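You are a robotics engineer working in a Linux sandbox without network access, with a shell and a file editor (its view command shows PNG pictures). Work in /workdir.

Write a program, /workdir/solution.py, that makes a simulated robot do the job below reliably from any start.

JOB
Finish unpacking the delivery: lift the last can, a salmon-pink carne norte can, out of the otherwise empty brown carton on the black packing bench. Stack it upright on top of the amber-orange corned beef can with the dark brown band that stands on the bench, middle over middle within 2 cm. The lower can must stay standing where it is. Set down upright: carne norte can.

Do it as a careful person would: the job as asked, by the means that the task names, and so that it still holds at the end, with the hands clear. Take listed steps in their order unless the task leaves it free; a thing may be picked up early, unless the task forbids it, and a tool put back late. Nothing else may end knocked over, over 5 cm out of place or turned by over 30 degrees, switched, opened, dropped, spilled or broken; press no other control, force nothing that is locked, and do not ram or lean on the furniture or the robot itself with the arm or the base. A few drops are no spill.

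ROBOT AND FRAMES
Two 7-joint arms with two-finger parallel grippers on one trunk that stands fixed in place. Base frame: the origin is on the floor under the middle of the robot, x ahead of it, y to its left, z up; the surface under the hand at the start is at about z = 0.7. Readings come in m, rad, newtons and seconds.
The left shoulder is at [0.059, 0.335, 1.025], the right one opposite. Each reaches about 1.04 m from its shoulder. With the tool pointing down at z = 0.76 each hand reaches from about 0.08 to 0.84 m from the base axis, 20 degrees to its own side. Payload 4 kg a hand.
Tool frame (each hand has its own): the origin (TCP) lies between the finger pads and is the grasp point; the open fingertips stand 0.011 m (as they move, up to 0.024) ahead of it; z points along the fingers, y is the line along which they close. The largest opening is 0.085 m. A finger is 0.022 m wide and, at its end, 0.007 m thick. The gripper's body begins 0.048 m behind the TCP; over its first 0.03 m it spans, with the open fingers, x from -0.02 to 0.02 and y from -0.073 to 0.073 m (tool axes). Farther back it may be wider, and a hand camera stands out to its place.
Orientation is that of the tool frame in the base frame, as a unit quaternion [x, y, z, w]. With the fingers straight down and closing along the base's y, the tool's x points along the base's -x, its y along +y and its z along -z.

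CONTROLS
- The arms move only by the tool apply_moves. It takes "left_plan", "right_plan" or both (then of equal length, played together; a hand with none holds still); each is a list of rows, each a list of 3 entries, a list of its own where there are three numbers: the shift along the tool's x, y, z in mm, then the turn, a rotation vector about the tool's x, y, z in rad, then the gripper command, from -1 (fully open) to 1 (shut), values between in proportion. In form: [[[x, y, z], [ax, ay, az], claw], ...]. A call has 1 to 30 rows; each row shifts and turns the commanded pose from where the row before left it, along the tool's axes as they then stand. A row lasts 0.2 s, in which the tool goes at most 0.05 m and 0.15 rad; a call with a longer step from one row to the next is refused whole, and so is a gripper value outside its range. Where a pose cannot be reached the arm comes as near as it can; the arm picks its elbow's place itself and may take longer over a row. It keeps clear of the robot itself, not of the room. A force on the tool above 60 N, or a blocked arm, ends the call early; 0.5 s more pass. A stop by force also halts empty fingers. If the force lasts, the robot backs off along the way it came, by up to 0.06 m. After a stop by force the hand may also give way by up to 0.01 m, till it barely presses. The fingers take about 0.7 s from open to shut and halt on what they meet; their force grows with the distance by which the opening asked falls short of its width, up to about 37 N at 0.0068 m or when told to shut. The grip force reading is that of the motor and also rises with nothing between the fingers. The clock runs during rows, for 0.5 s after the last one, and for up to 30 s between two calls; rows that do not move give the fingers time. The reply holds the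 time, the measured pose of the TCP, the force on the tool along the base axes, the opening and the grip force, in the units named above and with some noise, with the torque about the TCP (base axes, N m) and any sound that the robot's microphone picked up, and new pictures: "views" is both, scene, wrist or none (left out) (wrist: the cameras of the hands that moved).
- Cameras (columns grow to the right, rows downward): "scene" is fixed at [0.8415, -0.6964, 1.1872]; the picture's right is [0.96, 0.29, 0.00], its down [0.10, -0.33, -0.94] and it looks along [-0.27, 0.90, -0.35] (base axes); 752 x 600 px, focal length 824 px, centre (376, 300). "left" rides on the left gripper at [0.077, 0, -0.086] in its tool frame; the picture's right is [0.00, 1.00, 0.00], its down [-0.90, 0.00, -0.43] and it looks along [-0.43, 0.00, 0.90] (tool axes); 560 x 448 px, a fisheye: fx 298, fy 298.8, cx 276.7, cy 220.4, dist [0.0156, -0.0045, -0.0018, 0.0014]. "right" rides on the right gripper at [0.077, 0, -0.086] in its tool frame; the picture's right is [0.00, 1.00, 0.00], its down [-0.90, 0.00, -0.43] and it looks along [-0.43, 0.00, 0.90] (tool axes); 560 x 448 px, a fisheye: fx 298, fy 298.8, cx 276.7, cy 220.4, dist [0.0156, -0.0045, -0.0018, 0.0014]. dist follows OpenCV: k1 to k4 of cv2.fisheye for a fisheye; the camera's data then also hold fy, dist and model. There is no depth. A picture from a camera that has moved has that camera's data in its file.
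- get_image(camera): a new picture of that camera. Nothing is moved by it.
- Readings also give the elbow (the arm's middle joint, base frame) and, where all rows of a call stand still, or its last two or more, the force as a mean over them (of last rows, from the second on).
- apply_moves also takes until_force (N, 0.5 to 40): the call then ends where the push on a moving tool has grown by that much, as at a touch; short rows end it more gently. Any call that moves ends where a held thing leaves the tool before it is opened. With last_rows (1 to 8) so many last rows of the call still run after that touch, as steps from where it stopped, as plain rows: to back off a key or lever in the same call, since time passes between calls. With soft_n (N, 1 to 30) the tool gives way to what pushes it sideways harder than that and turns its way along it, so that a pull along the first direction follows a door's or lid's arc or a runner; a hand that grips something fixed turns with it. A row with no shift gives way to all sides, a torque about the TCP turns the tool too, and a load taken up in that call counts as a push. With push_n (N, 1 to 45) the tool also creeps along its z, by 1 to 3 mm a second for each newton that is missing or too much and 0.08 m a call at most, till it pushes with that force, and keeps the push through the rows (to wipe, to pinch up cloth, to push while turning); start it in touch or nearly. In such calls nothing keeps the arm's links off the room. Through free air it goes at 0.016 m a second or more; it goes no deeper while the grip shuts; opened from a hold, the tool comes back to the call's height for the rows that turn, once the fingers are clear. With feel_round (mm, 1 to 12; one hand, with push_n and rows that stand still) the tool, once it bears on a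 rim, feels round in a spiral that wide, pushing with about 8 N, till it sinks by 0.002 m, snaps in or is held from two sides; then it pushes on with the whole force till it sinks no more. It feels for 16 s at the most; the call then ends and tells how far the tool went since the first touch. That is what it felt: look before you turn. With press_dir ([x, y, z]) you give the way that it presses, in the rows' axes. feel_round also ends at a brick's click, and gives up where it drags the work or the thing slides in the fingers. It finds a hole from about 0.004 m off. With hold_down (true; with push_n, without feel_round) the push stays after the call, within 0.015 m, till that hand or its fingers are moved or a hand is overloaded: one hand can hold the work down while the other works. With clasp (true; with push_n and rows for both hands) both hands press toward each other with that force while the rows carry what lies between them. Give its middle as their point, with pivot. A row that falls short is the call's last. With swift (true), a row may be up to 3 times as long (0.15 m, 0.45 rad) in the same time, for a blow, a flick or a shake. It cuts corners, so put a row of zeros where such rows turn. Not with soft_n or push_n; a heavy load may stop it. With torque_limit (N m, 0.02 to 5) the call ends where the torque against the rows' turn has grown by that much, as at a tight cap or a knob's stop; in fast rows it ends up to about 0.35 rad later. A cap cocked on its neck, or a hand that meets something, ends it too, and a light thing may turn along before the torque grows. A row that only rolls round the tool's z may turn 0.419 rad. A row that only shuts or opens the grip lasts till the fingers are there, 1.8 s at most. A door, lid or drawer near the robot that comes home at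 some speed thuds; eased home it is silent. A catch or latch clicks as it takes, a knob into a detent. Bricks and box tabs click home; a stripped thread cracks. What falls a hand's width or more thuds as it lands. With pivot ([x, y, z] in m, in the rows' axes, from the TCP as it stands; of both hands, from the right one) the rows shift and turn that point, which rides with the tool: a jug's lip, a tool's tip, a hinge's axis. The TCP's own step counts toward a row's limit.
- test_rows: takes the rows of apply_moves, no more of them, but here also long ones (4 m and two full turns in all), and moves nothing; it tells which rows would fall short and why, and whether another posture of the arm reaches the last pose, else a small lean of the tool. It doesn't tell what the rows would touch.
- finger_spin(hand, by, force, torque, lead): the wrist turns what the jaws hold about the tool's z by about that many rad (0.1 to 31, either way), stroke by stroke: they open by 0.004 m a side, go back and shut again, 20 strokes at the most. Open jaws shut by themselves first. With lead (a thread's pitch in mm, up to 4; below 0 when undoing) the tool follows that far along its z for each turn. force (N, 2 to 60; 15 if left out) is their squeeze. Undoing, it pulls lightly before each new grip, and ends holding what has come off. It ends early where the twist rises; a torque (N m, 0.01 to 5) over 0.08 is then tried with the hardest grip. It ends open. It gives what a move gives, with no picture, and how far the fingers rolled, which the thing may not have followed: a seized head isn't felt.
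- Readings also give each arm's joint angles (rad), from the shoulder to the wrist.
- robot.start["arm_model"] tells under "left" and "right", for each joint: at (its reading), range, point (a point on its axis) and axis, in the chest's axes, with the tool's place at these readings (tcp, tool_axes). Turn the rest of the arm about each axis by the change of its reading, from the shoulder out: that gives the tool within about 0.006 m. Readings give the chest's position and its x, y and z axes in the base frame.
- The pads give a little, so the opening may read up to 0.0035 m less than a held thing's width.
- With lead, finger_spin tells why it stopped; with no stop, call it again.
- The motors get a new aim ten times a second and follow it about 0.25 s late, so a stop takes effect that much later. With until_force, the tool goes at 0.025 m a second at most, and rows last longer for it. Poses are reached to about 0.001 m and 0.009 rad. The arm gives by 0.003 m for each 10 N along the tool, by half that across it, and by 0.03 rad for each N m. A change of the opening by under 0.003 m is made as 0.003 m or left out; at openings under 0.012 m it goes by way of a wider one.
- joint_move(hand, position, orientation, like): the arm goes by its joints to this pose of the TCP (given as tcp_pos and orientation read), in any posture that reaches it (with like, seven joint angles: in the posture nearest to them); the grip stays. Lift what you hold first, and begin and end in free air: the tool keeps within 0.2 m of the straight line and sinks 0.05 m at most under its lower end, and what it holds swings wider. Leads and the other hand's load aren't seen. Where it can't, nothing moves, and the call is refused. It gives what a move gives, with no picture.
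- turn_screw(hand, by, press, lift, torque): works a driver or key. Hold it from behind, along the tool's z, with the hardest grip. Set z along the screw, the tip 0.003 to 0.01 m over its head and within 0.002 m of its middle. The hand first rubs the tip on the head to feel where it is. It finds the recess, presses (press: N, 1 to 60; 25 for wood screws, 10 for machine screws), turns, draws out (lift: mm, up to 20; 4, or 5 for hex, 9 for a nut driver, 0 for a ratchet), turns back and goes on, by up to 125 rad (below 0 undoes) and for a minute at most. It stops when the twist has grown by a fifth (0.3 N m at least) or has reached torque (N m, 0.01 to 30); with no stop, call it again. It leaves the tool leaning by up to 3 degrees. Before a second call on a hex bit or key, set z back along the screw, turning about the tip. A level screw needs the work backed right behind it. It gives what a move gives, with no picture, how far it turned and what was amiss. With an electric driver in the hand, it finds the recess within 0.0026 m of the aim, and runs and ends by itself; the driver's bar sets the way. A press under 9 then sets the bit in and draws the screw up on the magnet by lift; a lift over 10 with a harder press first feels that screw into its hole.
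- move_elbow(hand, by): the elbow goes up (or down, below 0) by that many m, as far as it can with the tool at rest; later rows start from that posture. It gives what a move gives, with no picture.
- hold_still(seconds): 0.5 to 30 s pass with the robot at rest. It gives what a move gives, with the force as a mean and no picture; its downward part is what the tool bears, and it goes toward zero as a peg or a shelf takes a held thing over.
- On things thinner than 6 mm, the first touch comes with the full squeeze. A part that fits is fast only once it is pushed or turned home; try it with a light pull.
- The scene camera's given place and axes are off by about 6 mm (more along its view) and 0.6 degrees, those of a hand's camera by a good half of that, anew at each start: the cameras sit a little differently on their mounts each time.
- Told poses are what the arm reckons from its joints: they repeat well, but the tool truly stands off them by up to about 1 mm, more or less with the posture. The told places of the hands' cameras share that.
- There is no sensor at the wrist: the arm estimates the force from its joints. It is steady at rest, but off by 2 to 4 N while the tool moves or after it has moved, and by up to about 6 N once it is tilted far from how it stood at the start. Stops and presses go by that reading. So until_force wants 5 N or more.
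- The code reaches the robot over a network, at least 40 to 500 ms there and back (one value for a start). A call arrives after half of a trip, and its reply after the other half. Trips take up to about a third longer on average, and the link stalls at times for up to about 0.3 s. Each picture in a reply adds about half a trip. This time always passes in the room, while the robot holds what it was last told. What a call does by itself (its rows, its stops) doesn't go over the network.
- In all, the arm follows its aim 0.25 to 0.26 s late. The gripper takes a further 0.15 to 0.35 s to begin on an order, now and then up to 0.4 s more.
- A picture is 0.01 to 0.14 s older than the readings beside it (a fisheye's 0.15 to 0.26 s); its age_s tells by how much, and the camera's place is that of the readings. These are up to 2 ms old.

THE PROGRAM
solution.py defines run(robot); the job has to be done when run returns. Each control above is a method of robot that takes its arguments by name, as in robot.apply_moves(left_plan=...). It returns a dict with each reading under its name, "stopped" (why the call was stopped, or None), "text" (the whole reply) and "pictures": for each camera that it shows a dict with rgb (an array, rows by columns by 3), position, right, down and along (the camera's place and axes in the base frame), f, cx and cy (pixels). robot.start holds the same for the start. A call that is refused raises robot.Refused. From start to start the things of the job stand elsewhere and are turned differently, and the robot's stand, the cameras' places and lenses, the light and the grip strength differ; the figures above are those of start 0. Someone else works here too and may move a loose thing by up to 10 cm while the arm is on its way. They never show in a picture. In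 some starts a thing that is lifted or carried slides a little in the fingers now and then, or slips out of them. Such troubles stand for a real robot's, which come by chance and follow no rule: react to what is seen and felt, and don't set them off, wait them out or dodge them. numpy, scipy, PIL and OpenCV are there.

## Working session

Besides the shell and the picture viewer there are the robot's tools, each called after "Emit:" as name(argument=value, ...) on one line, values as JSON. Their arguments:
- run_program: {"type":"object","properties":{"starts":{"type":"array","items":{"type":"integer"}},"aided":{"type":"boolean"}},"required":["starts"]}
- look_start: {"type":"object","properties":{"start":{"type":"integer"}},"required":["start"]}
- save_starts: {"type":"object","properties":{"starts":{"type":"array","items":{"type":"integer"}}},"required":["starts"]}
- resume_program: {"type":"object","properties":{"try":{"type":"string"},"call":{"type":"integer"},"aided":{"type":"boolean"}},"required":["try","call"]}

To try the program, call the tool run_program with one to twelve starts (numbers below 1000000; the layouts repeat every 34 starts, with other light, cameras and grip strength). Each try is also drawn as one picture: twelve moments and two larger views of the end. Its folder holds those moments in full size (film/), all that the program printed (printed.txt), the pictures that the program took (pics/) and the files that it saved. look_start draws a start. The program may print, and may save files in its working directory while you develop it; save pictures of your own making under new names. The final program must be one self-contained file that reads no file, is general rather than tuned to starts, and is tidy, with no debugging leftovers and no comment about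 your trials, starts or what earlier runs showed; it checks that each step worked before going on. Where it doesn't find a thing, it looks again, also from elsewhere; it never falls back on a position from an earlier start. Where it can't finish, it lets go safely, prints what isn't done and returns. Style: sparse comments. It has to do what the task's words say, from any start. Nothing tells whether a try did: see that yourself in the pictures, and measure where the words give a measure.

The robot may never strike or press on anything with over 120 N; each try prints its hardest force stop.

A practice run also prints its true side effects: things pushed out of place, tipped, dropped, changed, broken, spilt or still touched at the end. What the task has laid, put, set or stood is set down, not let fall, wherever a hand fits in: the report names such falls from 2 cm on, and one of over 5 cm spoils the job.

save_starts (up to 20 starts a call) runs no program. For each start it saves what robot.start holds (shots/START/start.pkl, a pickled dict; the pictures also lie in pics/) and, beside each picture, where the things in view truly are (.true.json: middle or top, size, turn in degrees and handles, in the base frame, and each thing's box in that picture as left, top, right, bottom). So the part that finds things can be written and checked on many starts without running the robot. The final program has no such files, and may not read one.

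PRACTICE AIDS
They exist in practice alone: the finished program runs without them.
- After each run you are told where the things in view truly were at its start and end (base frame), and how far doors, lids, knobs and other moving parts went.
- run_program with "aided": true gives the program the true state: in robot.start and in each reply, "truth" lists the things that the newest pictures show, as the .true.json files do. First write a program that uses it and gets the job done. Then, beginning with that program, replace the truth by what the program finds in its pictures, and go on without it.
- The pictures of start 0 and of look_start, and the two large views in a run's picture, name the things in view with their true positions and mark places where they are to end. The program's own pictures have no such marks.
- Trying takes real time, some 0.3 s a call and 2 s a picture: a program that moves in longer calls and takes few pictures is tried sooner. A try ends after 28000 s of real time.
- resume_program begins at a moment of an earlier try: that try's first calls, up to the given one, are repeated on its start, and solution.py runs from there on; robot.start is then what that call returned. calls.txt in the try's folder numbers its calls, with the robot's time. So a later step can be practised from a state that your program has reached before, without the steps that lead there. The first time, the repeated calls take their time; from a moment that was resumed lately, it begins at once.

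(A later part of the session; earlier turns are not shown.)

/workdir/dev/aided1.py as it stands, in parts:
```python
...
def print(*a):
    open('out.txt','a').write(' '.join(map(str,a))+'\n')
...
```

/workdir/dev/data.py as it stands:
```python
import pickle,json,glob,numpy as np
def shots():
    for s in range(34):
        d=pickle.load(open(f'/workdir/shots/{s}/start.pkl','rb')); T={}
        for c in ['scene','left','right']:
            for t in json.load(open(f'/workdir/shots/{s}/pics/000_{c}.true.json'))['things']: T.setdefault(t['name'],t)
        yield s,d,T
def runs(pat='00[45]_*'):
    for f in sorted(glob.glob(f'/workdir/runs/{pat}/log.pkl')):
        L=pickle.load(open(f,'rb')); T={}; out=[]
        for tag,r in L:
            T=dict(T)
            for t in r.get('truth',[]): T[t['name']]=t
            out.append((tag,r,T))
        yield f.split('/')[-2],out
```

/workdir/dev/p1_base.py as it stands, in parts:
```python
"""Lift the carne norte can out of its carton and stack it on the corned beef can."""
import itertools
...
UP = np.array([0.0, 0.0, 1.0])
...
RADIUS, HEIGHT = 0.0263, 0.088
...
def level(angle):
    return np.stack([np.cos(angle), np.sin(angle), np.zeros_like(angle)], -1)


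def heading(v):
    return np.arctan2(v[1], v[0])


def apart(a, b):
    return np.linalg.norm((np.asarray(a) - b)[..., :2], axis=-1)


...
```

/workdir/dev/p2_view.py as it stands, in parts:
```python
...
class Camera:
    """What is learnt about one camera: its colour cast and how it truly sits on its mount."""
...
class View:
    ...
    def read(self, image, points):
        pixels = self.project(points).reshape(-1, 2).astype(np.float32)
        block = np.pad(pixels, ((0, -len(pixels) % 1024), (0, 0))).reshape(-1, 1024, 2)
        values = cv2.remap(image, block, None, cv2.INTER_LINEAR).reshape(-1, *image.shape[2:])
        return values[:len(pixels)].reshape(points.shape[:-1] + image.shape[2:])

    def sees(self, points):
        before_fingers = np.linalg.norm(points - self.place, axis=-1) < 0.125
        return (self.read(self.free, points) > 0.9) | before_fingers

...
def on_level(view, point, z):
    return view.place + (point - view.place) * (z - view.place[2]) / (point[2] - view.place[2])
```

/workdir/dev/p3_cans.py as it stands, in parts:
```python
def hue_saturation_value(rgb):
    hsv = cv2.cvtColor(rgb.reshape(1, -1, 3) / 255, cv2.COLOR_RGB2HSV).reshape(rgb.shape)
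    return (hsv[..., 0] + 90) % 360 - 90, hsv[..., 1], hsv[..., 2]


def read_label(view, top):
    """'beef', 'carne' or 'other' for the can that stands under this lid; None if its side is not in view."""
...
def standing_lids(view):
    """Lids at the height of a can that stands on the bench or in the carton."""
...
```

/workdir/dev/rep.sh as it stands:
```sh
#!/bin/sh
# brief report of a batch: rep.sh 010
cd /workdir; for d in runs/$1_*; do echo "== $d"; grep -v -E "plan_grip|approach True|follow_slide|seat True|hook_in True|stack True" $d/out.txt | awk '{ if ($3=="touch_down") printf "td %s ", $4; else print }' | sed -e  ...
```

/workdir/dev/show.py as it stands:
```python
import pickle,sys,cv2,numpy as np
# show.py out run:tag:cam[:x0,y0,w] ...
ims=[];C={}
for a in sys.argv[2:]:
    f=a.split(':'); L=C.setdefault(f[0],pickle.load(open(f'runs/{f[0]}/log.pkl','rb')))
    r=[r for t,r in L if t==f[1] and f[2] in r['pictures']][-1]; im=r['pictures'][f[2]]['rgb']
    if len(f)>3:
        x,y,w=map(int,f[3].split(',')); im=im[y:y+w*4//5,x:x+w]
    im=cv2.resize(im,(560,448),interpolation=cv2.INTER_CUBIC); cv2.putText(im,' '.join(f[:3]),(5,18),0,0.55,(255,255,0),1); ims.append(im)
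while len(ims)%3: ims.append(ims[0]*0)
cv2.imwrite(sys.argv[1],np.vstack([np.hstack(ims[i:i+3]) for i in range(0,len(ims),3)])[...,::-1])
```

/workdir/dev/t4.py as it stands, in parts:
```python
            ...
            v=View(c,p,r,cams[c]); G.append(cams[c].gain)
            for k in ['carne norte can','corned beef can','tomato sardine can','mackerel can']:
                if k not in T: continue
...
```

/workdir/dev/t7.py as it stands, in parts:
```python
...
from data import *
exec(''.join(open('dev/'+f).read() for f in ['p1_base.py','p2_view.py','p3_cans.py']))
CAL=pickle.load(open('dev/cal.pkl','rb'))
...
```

```bash
cd /workdir; dev/rep.sh 010
```

```text
== runs/010_start10
 7 9s survey [-1.5 0.9 0.2] [-0.5 -0.5 0.3] 0.35 | [ 883 -142 748] t0 b [466 77]
 15 32s take True [-1.8 0.7 -1.5] [ 0.1 -0. -1.5] 0.0528 | [ 884 -142 749] t0 b [466 77]
 20 44s carry True 25 [-0.8 -0.5 0.1] [-0. 0.6 0.1] | [391 41 949] t0 b [466 77]
 24 50s line_up True [-35.2 -0. 52.4] 34.8 | [466 77 860] t3 b [466 77]
td -5.5 td -3.8 31 63s hook_in False | [465 76 832] t7 b [466 77]
 35 66s line_up True [-44. -0. 57.1] 42.5 | [468 78 853] t9 b [466 77]
td -2.8 td 0.1 42 80s hook_in False | [462 75 832] t3 b [466 77]
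 46 83s line_up True [-45.5 -0. 54.2] 45.2 | [466 76 862] t3 b [466 77]
td -0.8 td -0.5 52 95s hook_in False | [468 77 832] t1 b [467 77]
 56 98s line_up True [-44.8 -0. 54.5] 45.3 | [468 77 861] t0 b [466 77]
td -2.0 td 2.7 66 116s stacked_lid [-0.3 -1. 84. ] | [466 73 828] t0 b [466 74]
== runs/010_start11
 7 10s survey [0. 1.7 0.4] [ 0.3 0.9 -0.6] 0.35 | [883 -42 748] t0 b [472 -9]
 15 37s take True [ 0.8 1.5 -0.2] [-0.3 -0.1 -0.7] 0.0528 | [883 -42 748] t0 b [472 -9]
 20 50s carry True 20 [ 0.5 1.1 -0.1] [ 0.9 0.7 -0.1] | [401 -34 949] t0 b [472 -9]
 24 58s line_up True [-30.3 0. 53.5] 30.0 | [472 -9 863] t0 b [472 -9]
td -1.1 td 2.3 33 76s stacked_lid [-0.9 0. 84. ] | [470 -10 828] t0 b [471 -9]
== runs/010_start12
 7 10s survey [0.6 1.2 0.1] [-0. 1.1 -0.4] 0.34 | [883 -42 748] t0 b [554 -36]
 15 34s take True [-0. 0.1 -0.3] [-0.1 0. -0.5] 0.0528 | [883 -41 748] t0 b [554 -36]
 20 46s carry True 15 [ 0.2 0.7 -0.2] [ 1. 1.3 -0.2] | [482 -53 948] t0 b [554 -36]
 24 52s line_up True [-30.2 -0. 52.6] 30.0 | [554 -35 863] t0 b [554 -36]
td -1.7 td 1.7 34 71s stacked_lid [-0.4 0.5 84. ] | [552 -36 828] t0 b [552 -36]
== runs/010_start13
 7 9s survey [0.4 0.6 0.3] [ 0.8 -0.7 -0.1] 0.35 | [883 -42 748] t0 b [487 -48]
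 15 32s take True [ 0.7 0.8 -0.2] [0.1 0. 0.3] 0.0528 | [883 -42 748] t0 b [487 -48]
 20 44s carry True 15 [0.7 0.2 0. ] [ 0. -0.3 0. ] | [417 -69 949] t0 b [487 -48]
 24 50s line_up True [-30.8 0. 55.2] 30.0 | [488 -49 863] t0 b [487 -48]
td 0.4 td 4.0 33 66s stacked_lid [ 0. -0.8 84. ] | [486 -49 828] t0 b [486 -50]
== runs/010_start3
 7 10s survey [ 0.2 0.7 -0.1] [-0.1 0.3 -0.3] 0.37 | [883 -42 748] t0 b [617 46]
 15 38s take True [-0.5 0.7 -0.4] [ 0.1 0. -0.8] 0.0528 | [883 -42 748] t0 b [617 46]
 20 49s carry True 15 [-0.7 0.7 -0.2] [-0. 0.6 -0.2] | [546 27 947] t1 b [617 46]
 24 56s line_up True [-33.2 -0. 56.9] 29.0 | [616 46 858] t2 b [617 46]
td -0.5 td 2.7 33 75s stacked_lid [ 0.8 0.3 84. ] | [616 46 828] t0 b [617 46]
== runs/010_start4
 7 9s survey [-0.5 0.8 -0.3] [-0.7 0.7 0. ] 0.33 | [883 -42 748] t0 b [587 128]
 15 31s take True [-1.3 -0.5 -0.2] [ 0. -0.1 0.1] 0.0528 | [883 -41 748] t0 b [587 128]
 20 42s carry True 20 [-1.1 0.2 -0. ] [-1.1 0.5 -0. ] | [517 104 950] t0 b [587 128]
 24 48s line_up True [-30.6 0. 54. ] 30.5 | [587 129 862] t1 b [587 128]
td -0.6 td 2.9 34 64s stacked_lid [-0.7 0.6 84. ] | [586 128 828] t0 b [586 128]
== runs/010_start8
 7 9s survey [ 0. -0.5 -0.8] [-0.6 -1. -0. ] 0.34 | [883 -42 748] t0 b [611 -98]
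 15 34s take True [-0.3 0.7 -0.5] [0.1 0. 0.2] 0.0528 | [883 -43 748] t0 b [611 -98]
 20 45s carry True -20 [-0.2 -0.4 -0.4] [-1. -1. -0.4] | [519 -65 950] t0 b [611 -98]
 24 52s line_up True [-35.7 -0. 52.3] 35.0 | [611 -99 862] t0 b [611 -98]
td -0.2 td 3.2 33 69s stacked_lid [-1.7 -1.1 84. ] | [608 -98 828] t0 b [609 -99]
== runs/010_start9
 7 10s survey [-0.6 -0.4 -0.7] [-1.3 -0.8 -0.6] 0.36 | [883 8 748] t0 b [505 30]
 15 35s take True [-1. 0.7 -0.7] [0.1 0. 3. ] 0.0528 | [883 9 748] t0 b [505 30]
 20 48s carry True -15 [-0.5 0.4 -1.2] [ 0.1 -0.5 -1.2] | [430 48 950] t1 b [505 30]
 24 55s line_up True [-30.6 0. 53.8] 31.0 | [506 30 862] t0 b [505 30]
td -1.6 td 1.7 34 74s stacked_lid [-1.2 0.2 84. ] | [504 30 828] t0 b [504 30]
```

```bash
cd /workdir; cat > dev/trace.py <<'E'
import sys,pickle,numpy as np
from scipy.spatial.transform import Rotation as Rot
np.set_printoptions(suppress=True,precision=1,linewidth=200)
L=pickle.load(open(f'runs/{sys.argv[1]}/log.pkl','rb')); h=sys.argv[2]; last=None
for i,(tag,r) in enumerate(L):
    if not int(sys.argv[3])<=i<=int(sys.argv[4]): continue
    if h+'_tcp_pos' in r: last=r
    p=np.array(last[h+'_tcp_pos']); R=Rot.from_quat(last[h+'_orientation']).as_matrix()
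    c=[t for t in r.get('truth',[]) if t['name']=='carne norte can']
    print(tag,list(r.get('pictures',{})),p*1000,'tilt %.1f'%np.degrees(np.arccos(-R[2,2])),last[h+'_force'],last[h+'_grip_width'],last[h+'_grasp_force'],(r.get('stopped') or '')[:18],*([(np.array(c[0]['centre'])-p)@R*1000,c[0]['tilt']] if c else []))
E
python dev/trace.py 010_start10 right 14 46; grep -E "follow|plan" runs/010_start10/out.txt | cut -c1-100; for d in runs/010_*; do python - $d <<'E'
import pickle,sys
L=pickle.load(open(sys.argv[1]+'/log.pkl','rb')); print(sys.argv[1][-7:],max(max(r.get('left_grasp_force',0),r.get('right_grasp_force',0)) for t,r in L),end='; ')
E
done
```

```text
  7     9s plan_grip 'right' -25 31 -0.025 [10.4] | [ 883 -142  748] t0 b [466  77]
  9    17s plan_grip 'right' -25 32 -0.025 [10.5] | [ 883 -142  748] t0 b [466  77]
 23    50s follow_slide [-31.5   0.   54.7] | [466  77 860] t3 b [466  77]
 34    66s follow_slide [-34.4  -0.   63.9] | [468  78 853] t9 b [466  77]
 45    83s follow_slide [-42.5  -0.   57.1] | [466  76 862] t3 b [466  77]
 55    98s follow_slide [-44.7  -0.   54.6] | [468  77 861] t0 b [466  77]
start10 23.2; start11 34.9; start12 34.1; start13 43.9; _start3 22.7; _start4 28.2; _start8 25.1; _start9 26.0; Traceback (most recent call last):
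  File "/workdir/dev/trace.py", line 8, in <module>
    p=np.array(last[h+'_tcp_pos']); R=Rot.from_quat(last[h+'_orientation']).as_matrix()
               ~~~~^^^^^^^^^^^^^^
TypeError: 'NoneType' object is not subscriptable
```

```bash
cd /workdir; python - <<'E'
s=open('dev/trace.py').read()
s=s.replace("""    if not int(sys.argv[3])<=i<=int(sys.argv[4]): continue
    if h+'_tcp_pos' in r: last=r
""","""    if h+'_tcp_pos' in r: last=r
    if not int(sys.argv[3])<=i<=int(sys.argv[4]): continue
""")
open('dev/trace.py','w').write(s)
E
python dev/trace.py 010_start10 right 14 46;  python dev/show.py dev/m0.png 010_start10:take14:right 010_start10:follow_slide23:right 010_start10:follow_slide34:right 010_start10:line_up24:left:180,130,200 010_start10:line_up35:left:180,130,200 010_start10:line_up56:left:180,130,200
```

```text
take14 ['right'] [ 882.5 -141.   766.7] tilt 31.8 [-0.2, -1.0, -0.8] 0.0752 0.0  [-9.1  0.8 16.3] 0
move15 [] [ 882.5 -140.6  765.8] tilt 31.8 [0.7, -1.3, -1.2] 0.0528 21.9  [-7.2  0.6 15.3] 0
move16 [] [ 857.3 -149.9  969.3] tilt 31.8 [0.6, -0.7, -3.7] 0.0528 22.9  [-8.2  0.7 15.3] 0
move17 [] [390.2  40.9 966. ] tilt 32.2 [0.8, -1.0, -2.3] 0.0528 23.1  [-8.4  0.2 14.8] 0
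move18 [] [390.3  40.9 965.9] tilt 32.2 [0.7, -1.1, -2.3] 0.0528 22.1  [-8.4  0.2 14.7] 0
carry19 ['right'] [390.3  40.9 965.9] tilt 32.2 [0.7, -1.1, -2.3] 0.0528 22.1  [-8.4  0.2 14.7] 0
carry20 ['left'] [390.3  40.9 965.9] tilt 32.2 [0.7, -1.1, -2.3] 0.0528 22.1  [-8.4  0.2 14.7] 0
move21 [] [465.   76.5 901.3] tilt 31.9 [1.3, -0.5, -1.1] 0.0524 23.2  [-9.8  0.  17.8] 3
move22 [] [464.5  76.2 880.8] tilt 32.2 [1.0, -0.4, -3.5] 0.0524 22.4  [-9.7 -0.1 18.5] 3
follow_slide23 ['right'] [464.5  76.2 880.8] tilt 32.2 [1.0, -0.4, -3.5] 0.0524 22.4  [-9.7 -0.1 18.5] 3
line_up24 ['left'] [464.5  76.2 880.8] tilt 32.2 [1.0, -0.4, -3.5] 0.0524 22.4  [-9.7 -0.1 18.5] 3
move25 [] [458.6  74.1 866.8] tilt 43.8 [2.8, -1.3, -2.4] 0.0524 22.3  [-11.    0.6  19.7] 6
move26 [] [458.9  73.  866.4] tilt 43.8 [2.1, -0.4, -2.1] 0.0524 22.8  [-12.2   0.3  20.7] 4
move27 [] [459.6  73.2 855.7] tilt 44.1 [0.9, -0.1, -1.6] 0.0524 23.0 stopped in row 9 ( [-12.4   0.5  21. ] 3
move28 [] [460.1  73.  856.4] tilt 44.0 [1.3, 0.1, -1.9] 0.0524 22.5  [-12.5   0.4  20.5] 3
move29 [] [453.5  70.9 856.3] tilt 44.3 [2.1, -0.2, -0.7] 0.0524 22.6  [-12.1   0.4  20.8] 3
move30 [] [462.8  75.6 855.1] tilt 34.8 [1.1, 1.3, 1.5] 0.0524 22.5  [-11.4   0.5  20.2] 7
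move31 [] [462.5  75.8 855. ] tilt 34.9 [1.7, 0.9, -0.2] 0.0524 22.4 stopped in row 3 ( [-11.2   0.7  20.2] 7
move32 [] [464.6  75.5 881.4] tilt 34.4 [0.4, 0.9, -2.8] 0.0524 23.1  [-13.3   1.   25.3] 10
move33 [] [464.6  76.6 881. ] tilt 35.2 [1.3, 0.4, -2.9] 0.0524 22.7  [-13.1   0.3  25. ] 9
follow_slide34 ['right'] [464.6  76.6 881. ] tilt 35.2 [1.3, 0.4, -2.9] 0.0524 22.7  [-13.1   0.3  25. ] 9
line_up35 ['left'] [464.6  76.6 881. ] tilt 35.2 [1.3, 0.4, -2.9] 0.0524 22.7  [-13.1   0.3  25. ] 9
move36 [] [450.6  68.9 874.2] tilt 51.6 [2.7, 0.7, -2.2] 0.0524 22.9  [-14.4   0.7  25.6] 7
move37 [] [450.8  70.3 873.6] tilt 51.5 [2.1, -1.1, -2.7] 0.0524 23.2  [-13.8  -0.1  25.3] 7
move38 [] [450.2  69.5 860.9] tilt 51.5 [1.2, -0.7, -1.5] 0.0524 22.9 stopped in row 9 ( [-13.8   0.4  25.9] 6
move39 [] [450.3  69.5 861.3] tilt 51.8 [0.5, 0.1, -3.3] 0.0524 22.7  [-13.5   0.5  25.4] 6
move40 [] [445.8  68.1 861.9] tilt 51.4 [2.1, -0.5, -1.7] 0.0524 22.8  [-14.2   0.7  25.3] 6
move41 [] [455.9  72.1 859.9] tilt 42.5 [2.4, -0.9, 1.2] 0.0524 22.6  [-13.9  -0.   25.1] 3
move42 [] [455.7  72.  859.9] tilt 42.5 [1.2, -0.7, 1.6] 0.0524 23.1 stopped in row 3 ( [-13.7  -0.   25.3] 3
move43 [] [459.5  73.9 890.3] tilt 42.2 [1.1, -1.7, -2.5] 0.0524 22.8  [-14.    0.7  25.5] 4
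move44 [] [459.7  73.8 889.2] tilt 42.9 [2.0, -0.9, -2.7] 0.0524 23.1  [-13.6   0.6  24.5] 3
follow_slide45 ['right'] [459.7  73.8 889.2] tilt 42.9 [2.0, -0.9, -2.7] 0.0524 23.1  [-13.6   0.6  24.5] 3
line_up46 ['left'] [459.7  73.8 889.2] tilt 42.9 [2.0, -0.9, -2.7] 0.0524 23.1  [-13.6   0.6  24.5] 3
```

View /workdir/dev/m0.png

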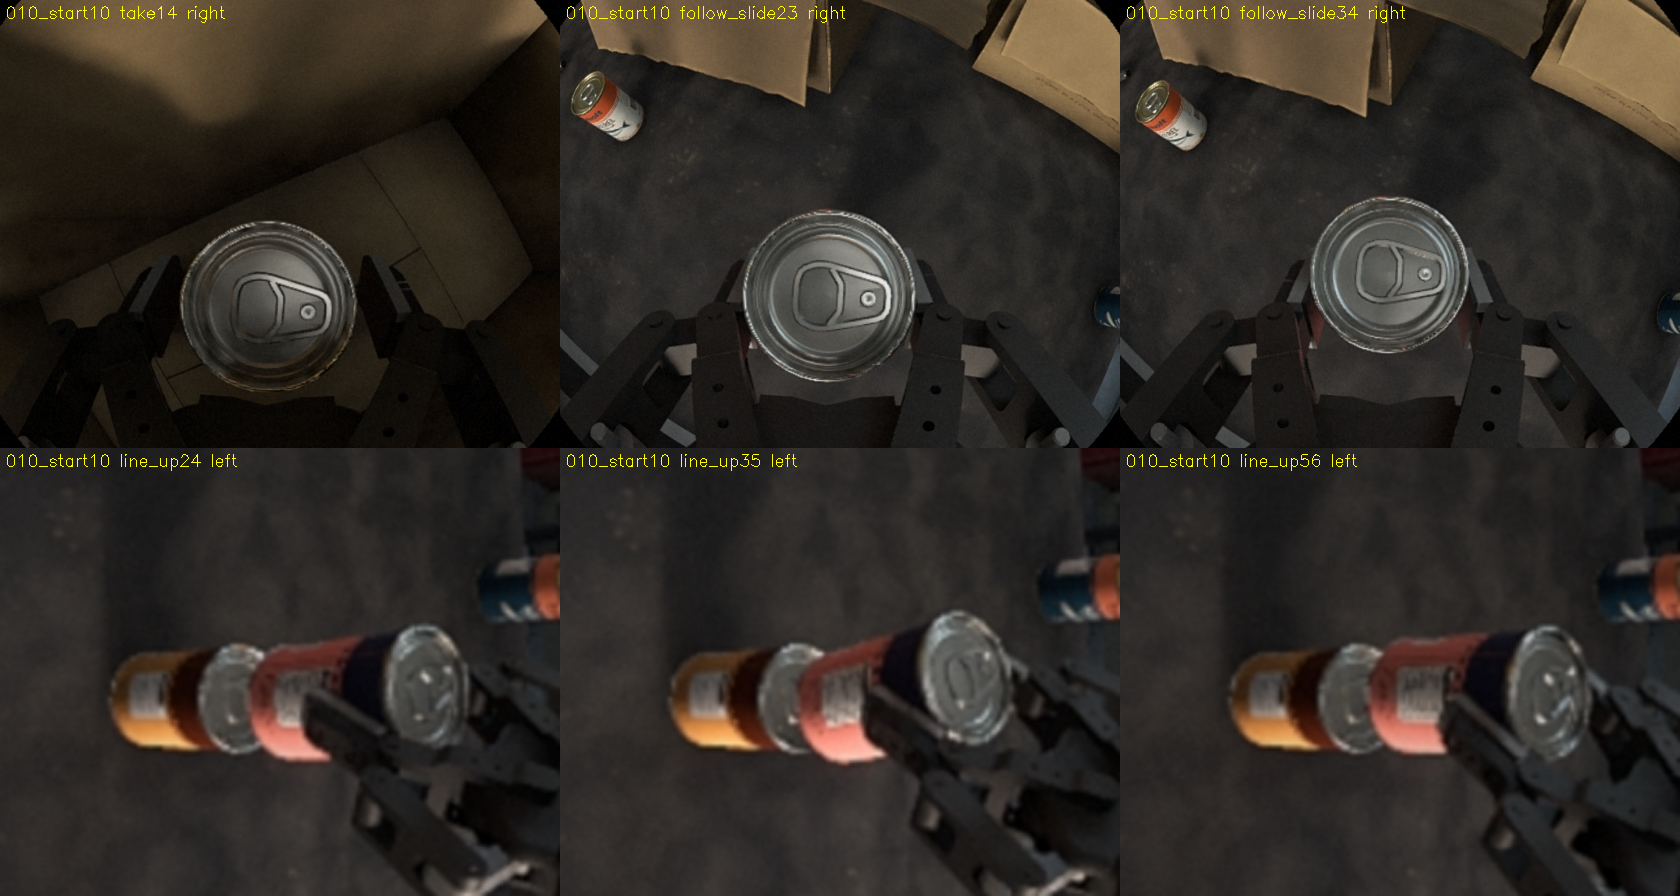

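```bash
cd /workdir; cat > dev/t10.py <<'E'
import sys; sys.path.insert(0,'dev')
from data import *
exec(''.join(open('dev/'+f).read() for f in ['p1_base.py','p2_view.py','p3_cans.py']))
N={'corned beef can':'beef','carne norte can':'carne','tomato sardine can':'sard','mackerel can':'mack'}
def items():
    for s,d,T in shots(): yield 's%d'%s,[('start',d,T)]
    yield from runs('0[01][0457]_*')
out=[]
for n,L in items():
    cams={k:Camera() for k in ['left','right','scene']}; last={}
    for tag,r,T in L:
        last={**last,**r}
        if not any(tag.startswith(k) for k in ['start','top','survey','watch','carry']): continue
        for c,p in r.get('pictures',{}).items():
            if c=='scene' and tag in('watch','carry'): continue
            v=View(c,p,last,cams[c])
            for q in standing_lids(v):
                t=on_level(v,q,0.79); m=[k for k in N if k in T and apart(t,T[k]['centre'])<0.035]
                toward=v.place-t; side=t+RADIUS*level(heading(toward)+np.linspace(-0.9,0.9,20))
                P=side-np.linspace(0.002,0.086,43)[:,None,None]*UP
                out.append((n,tag,c,N[m[0]] if m else 'none',read_label(v,t),v.read(v.rgb,P),v.sees(P),np.linalg.norm(toward[:2])/toward[2],t))
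pickle.dump(out,open('dev/labels.pkl','wb'))
from collections import Counter
print(sorted(Counter((o[3],str(o[4])) for o in out).items()))
print([(o[0],o[1],o[2],o[8][:2].round(2).tolist(),o[4]) for o in out if o[3]=='none'])
bad=[o for o in out if o[3] in('beef','carne') and o[4] not in(o[3],None) or o[3] not in ('beef','carne') and o[4] in('beef','carne')]
tiles=[]
for o in bad[:84]:
    im=cv2.resize((255*(np.clip(o[5],0,255)/255)**0.7).astype(np.uint8),(100,172)); cv2.putText(im,o[3][:2]+o[2][0]+'%.1f'%o[7],(2,12),0,0.45,(0,255,0)); tiles.append(im)
while len(tiles)%14: tiles.append(tiles[0]*0)
cv2.imwrite('dev/m0.png',np.vstack([np.hstack(tiles[i:i+14]) for i in range(0,len(tiles),14)])[...,::-1])
E
time python dev/t10.py
```

```text
[(('beef', 'None'), 48), (('beef', 'beef'), 220), (('beef', 'other'), 13), (('carne', 'None'), 28), (('carne', 'beef'), 1), (('carne', 'carne'), 68), (('carne', 'other'), 63), (('mack', 'None'), 3), (('mack', 'other'), 65), (('none', 'other'), 79), (('sard', 'None'), 68), (('sard', 'other'), 120)]
[('s2', 'start', 'left', [0.51, 0.49], 'other'), ('s6', 'start', 'scene', [0.51, 0.41], 'other'), ('s6', 'start', 'left', [0.51, 0.44], 'other'), ('s7', 'start', 'scene', [0.51, 0.49], 'other'), ('s7', 'start', 'left', [0.51, 0.48], 'other'), ('s8', 'start', 'scene', [0.51, 0.49], 'other'), ('s8', 'start', 'left', [0.51, 0.49], 'other'), ('s9', 'start', 'left', [0.51, 0.54], 'other'), ('s11', 'start', 'scene', [0.52, 0.46], 'other'), ('s11', 'start', 'left', [0.51, 0.49], 'other'), ('s12', 'start', 'scene', [0.52, 0.47], 'other'), ('s12', 'start', 'left', [0.52, 0.49], 'other'), ('s13', 'start', 'scene', [0.5, 0.52], 'other'), ('s13', 'start', 'left', [0.51, 0.48], 'other'), ('s14', 'start', 'left', [0.51, 0.49], 'other'), ('s15', 'start', 'scene',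 [0.52, 0.51], 'other'), ('s15', 'start', 'left', [0.51, 0.54], 'other'), ('s16', 'start', 'left', [0.51, 0.48], 'other'), ('s17', 'start', 'left', [0.51, 0.54], 'other'), ('s20', 'start', 'scene', [0.89, -0.0], 'other'), ('s20', 'start', 'left', [0.51, 0.48], 'other'), ('s21', 'start', 'scene', [0.52, 0.47], 'other'), ('s21', 'start', 'left', [0.51, 0.5], 'other'), ('s22', 'start', 'scene', [0.53, 0.52], 'other'), ('s22', 'start', 'left', [0.52, 0.54], 'other'), ('s25', 'start', 'scene', [0.53, 0.49], 'other'), ('s25', 'start', 'left', [0.51, 0.48], 'other'), ('s30', 'start', 'scene', [0.52, 0.48], 'other'), ('s30', 'start', 'left', [0.51, 0.49], 'other'), ('s31', 'start', 'scene', [0.52, 0.42], 'other'), ('s32', 'start', 'left', [0.52, 0.49], 'other'), ('s33', 'start', 'scene', [0.51, 0.49], 'other'), ('s33', 'start', 'left', [0.51, 0.48], 'other'), ('005_start16', 'start', 'left', [0.51, 0.48], 'other'), ('005_start2', 'start', 'left', [0.51, 0.49], 'other'), ('005_start2', 'carry', 'right', [0.52, 0.49], 'other'), ('005_start25', 'start', 'scene', [0.53, 0.49], 'other'), ('005_start25', 'start', 'left', [0.51, 0.48], 'other'), ('005_start27', 'survey', 'left', [0.52, 0.54], 'other'), ('005_start35', 'start', 'scene', [0.56, 0.56], 'other'), ('005_start35', 'start', 'left', [0.56, 0.54], 'other'), ('005_start35', 'survey', 'scene', [0.56, 0.56], 'other'), ('005_start35', 'survey', 'left', [0.57, 0.54], 'other'), ('005_start35', 'survey', 'scene', [0.56, 0.56], 'other'), ('005_start35', 'carry', 'left', [0.57, 0.54], 'other'), ('005_start5', 'survey', 'scene', [0.5, 0.54], 'other'), ('005_start5', 'survey', 'scene', [0.5, 0.54], 'other'), ('005_start6', 'start', 'scene', [0.51, 0.41], 'other'), ('005_start6', 'start', 'left', [0.51, 0.44], 'other'), ('005_start6', 'survey',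 'scene', [0.51, 0.41], 'other'), ('005_start7', 'start', 'scene', [0.51, 0.49], 'other'), ('005_start7', 'start', 'left', [0.51, 0.48], 'other'), ('007_start10', 'top3', 'right', [0.97, -0.41], 'other'), ('007_start10', 'carry21', 'left', [0.56, -0.27], 'other'), ('007_start25', 'start', 'scene', [0.53, 0.49], 'other'), ('007_start25', 'start', 'left', [0.51, 0.48], 'other'), ('007_start25', 'top2', 'left', [0.52, 0.49], 'other'), ('007_start25', 'survey9', 'left', [0.51, 0.49], 'other'), ('007_start25', 'survey11', 'scene', [0.53, 0.49], 'other'), ('007_start25', 'survey14', 'right', [1.12, 0.03], 'other'), ('010_start10', 'top3', 'right', [0.97, -0.41], 'other'), ('010_start11', 'start', 'scene', [0.52, 0.46], 'other'), ('010_start11', 'start', 'left', [0.51, 0.49], 'other'), ('010_start11', 'top2', 'left', [0.51, 0.48], 'other'), ('010_start11', 'survey7', 'scene', [0.52, 0.46], 'other'), ('010_start12', 'start', 'scene', [0.52, 0.47], 'other'), ('010_start12', 'start', 'left', [0.52, 0.49], 'other'), ('010_start12', 'top2', 'left', [0.51, 0.49], 'other'), ('010_start12', 'survey7', 'scene', [0.52, 0.47], 'other'), ('010_start13', 'start', 'scene', [0.5, 0.52], 'other'), ('010_start13', 'start', 'left', [0.51, 0.48], 'other'), ('010_start13', 'top2', 'left', [0.52, 0.49], 'other'), ('010_start13', 'survey7', 'scene', [0.5, 0.52], 'other'), ('010_start8', 'start', 'scene', [0.51, 0.49], 'other'), ('010_start8', 'start', 'left', [0.51, 0.49], 'other'), ('010_start8', 'top2', 'left', [0.51, 0.49], 'other'), ('010_start9', 'start', 'left', [0.51, 0.54], 'other'), ('010_start9', 'top2', 'left', [0.51, 0.53], 'other'), ('010_start9', 'survey7', 'scene', [0.52, 0.55], 'other')]
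real	1m36.188s
user	1m33.658s
sys	0m3.242s
```

View /workdir/dev/m0.png

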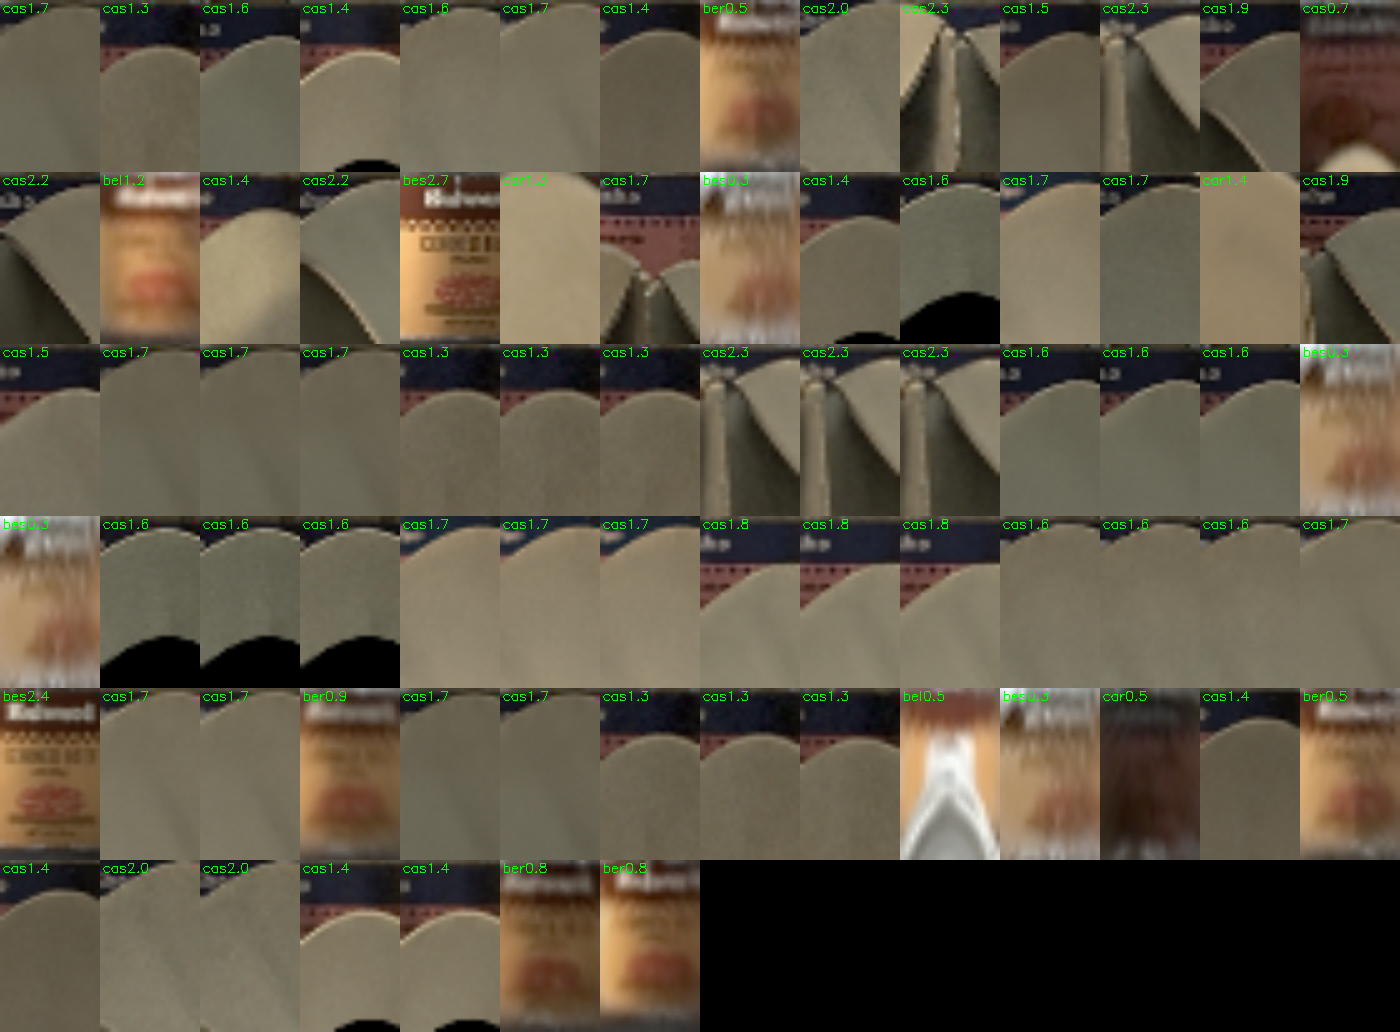

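```bash
cd /workdir; cat > dev/t11.py <<'E'
import sys; sys.path.insert(0,'dev')
from data import *
exec(''.join(open('dev/'+f).read() for f in ['p1_base.py','p2_view.py','p3_cans.py']))
np.set_printoptions(suppress=True,precision=2,linewidth=200)
O=pickle.load(open('dev/labels.pkl','rb')); S={}
for o in O:
    im,seen=o[5],o[6]
    if o[7]<0.3 or seen[12:39].mean()<0.6 or (o[3]=='carne' and o[2]=='scene'): continue
    h,s,v=(c[12:39][seen[12:39]] for c in hue_saturation_value(im))
    band=hue_saturation_value(im)[2][2:11]
    S.setdefault('mack' if o[3]=='none' else o[3],[]).append((((h>19)&(h<42)&(s>0.42)).mean(),((h>-10)&(h<19)&(s>0.33)).mean(),np.percentile(band,20)/np.percentile(v,75)))
for k,v in S.items(): print(k,len(v)); print(np.percentile(v,[0,2,10,50,90,98,100],axis=0).T)
E
python dev/t11.py
```

```text
beef 233
[[0.24 0.38 0.56 0.8  0.9  0.94 0.97]
 [0.   0.   0.   0.01 0.13 0.2  0.2 ]
 [0.13 0.15 0.18 0.28 0.4  0.55 0.62]]
sard 120
[[0.   0.   0.   0.   0.   0.   0.  ]
 [0.   0.   0.   0.02 0.05 0.07 0.11]
 [0.98 0.98 1.07 1.39 1.73 1.95 2.14]]
mack 144
[[0.   0.   0.   0.   0.01 0.06 0.46]
 [0.   0.   0.   0.02 0.04 0.05 0.07]
 [0.14 0.42 0.51 0.65 0.79 0.86 1.24]]
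carne 68
[[0.   0.   0.   0.04 0.2  0.35 0.38]
 [0.   0.16 0.52 0.94 1.   1.   1.  ]
 [0.06 0.07 0.15 0.29 0.46 0.86 0.99]]
```

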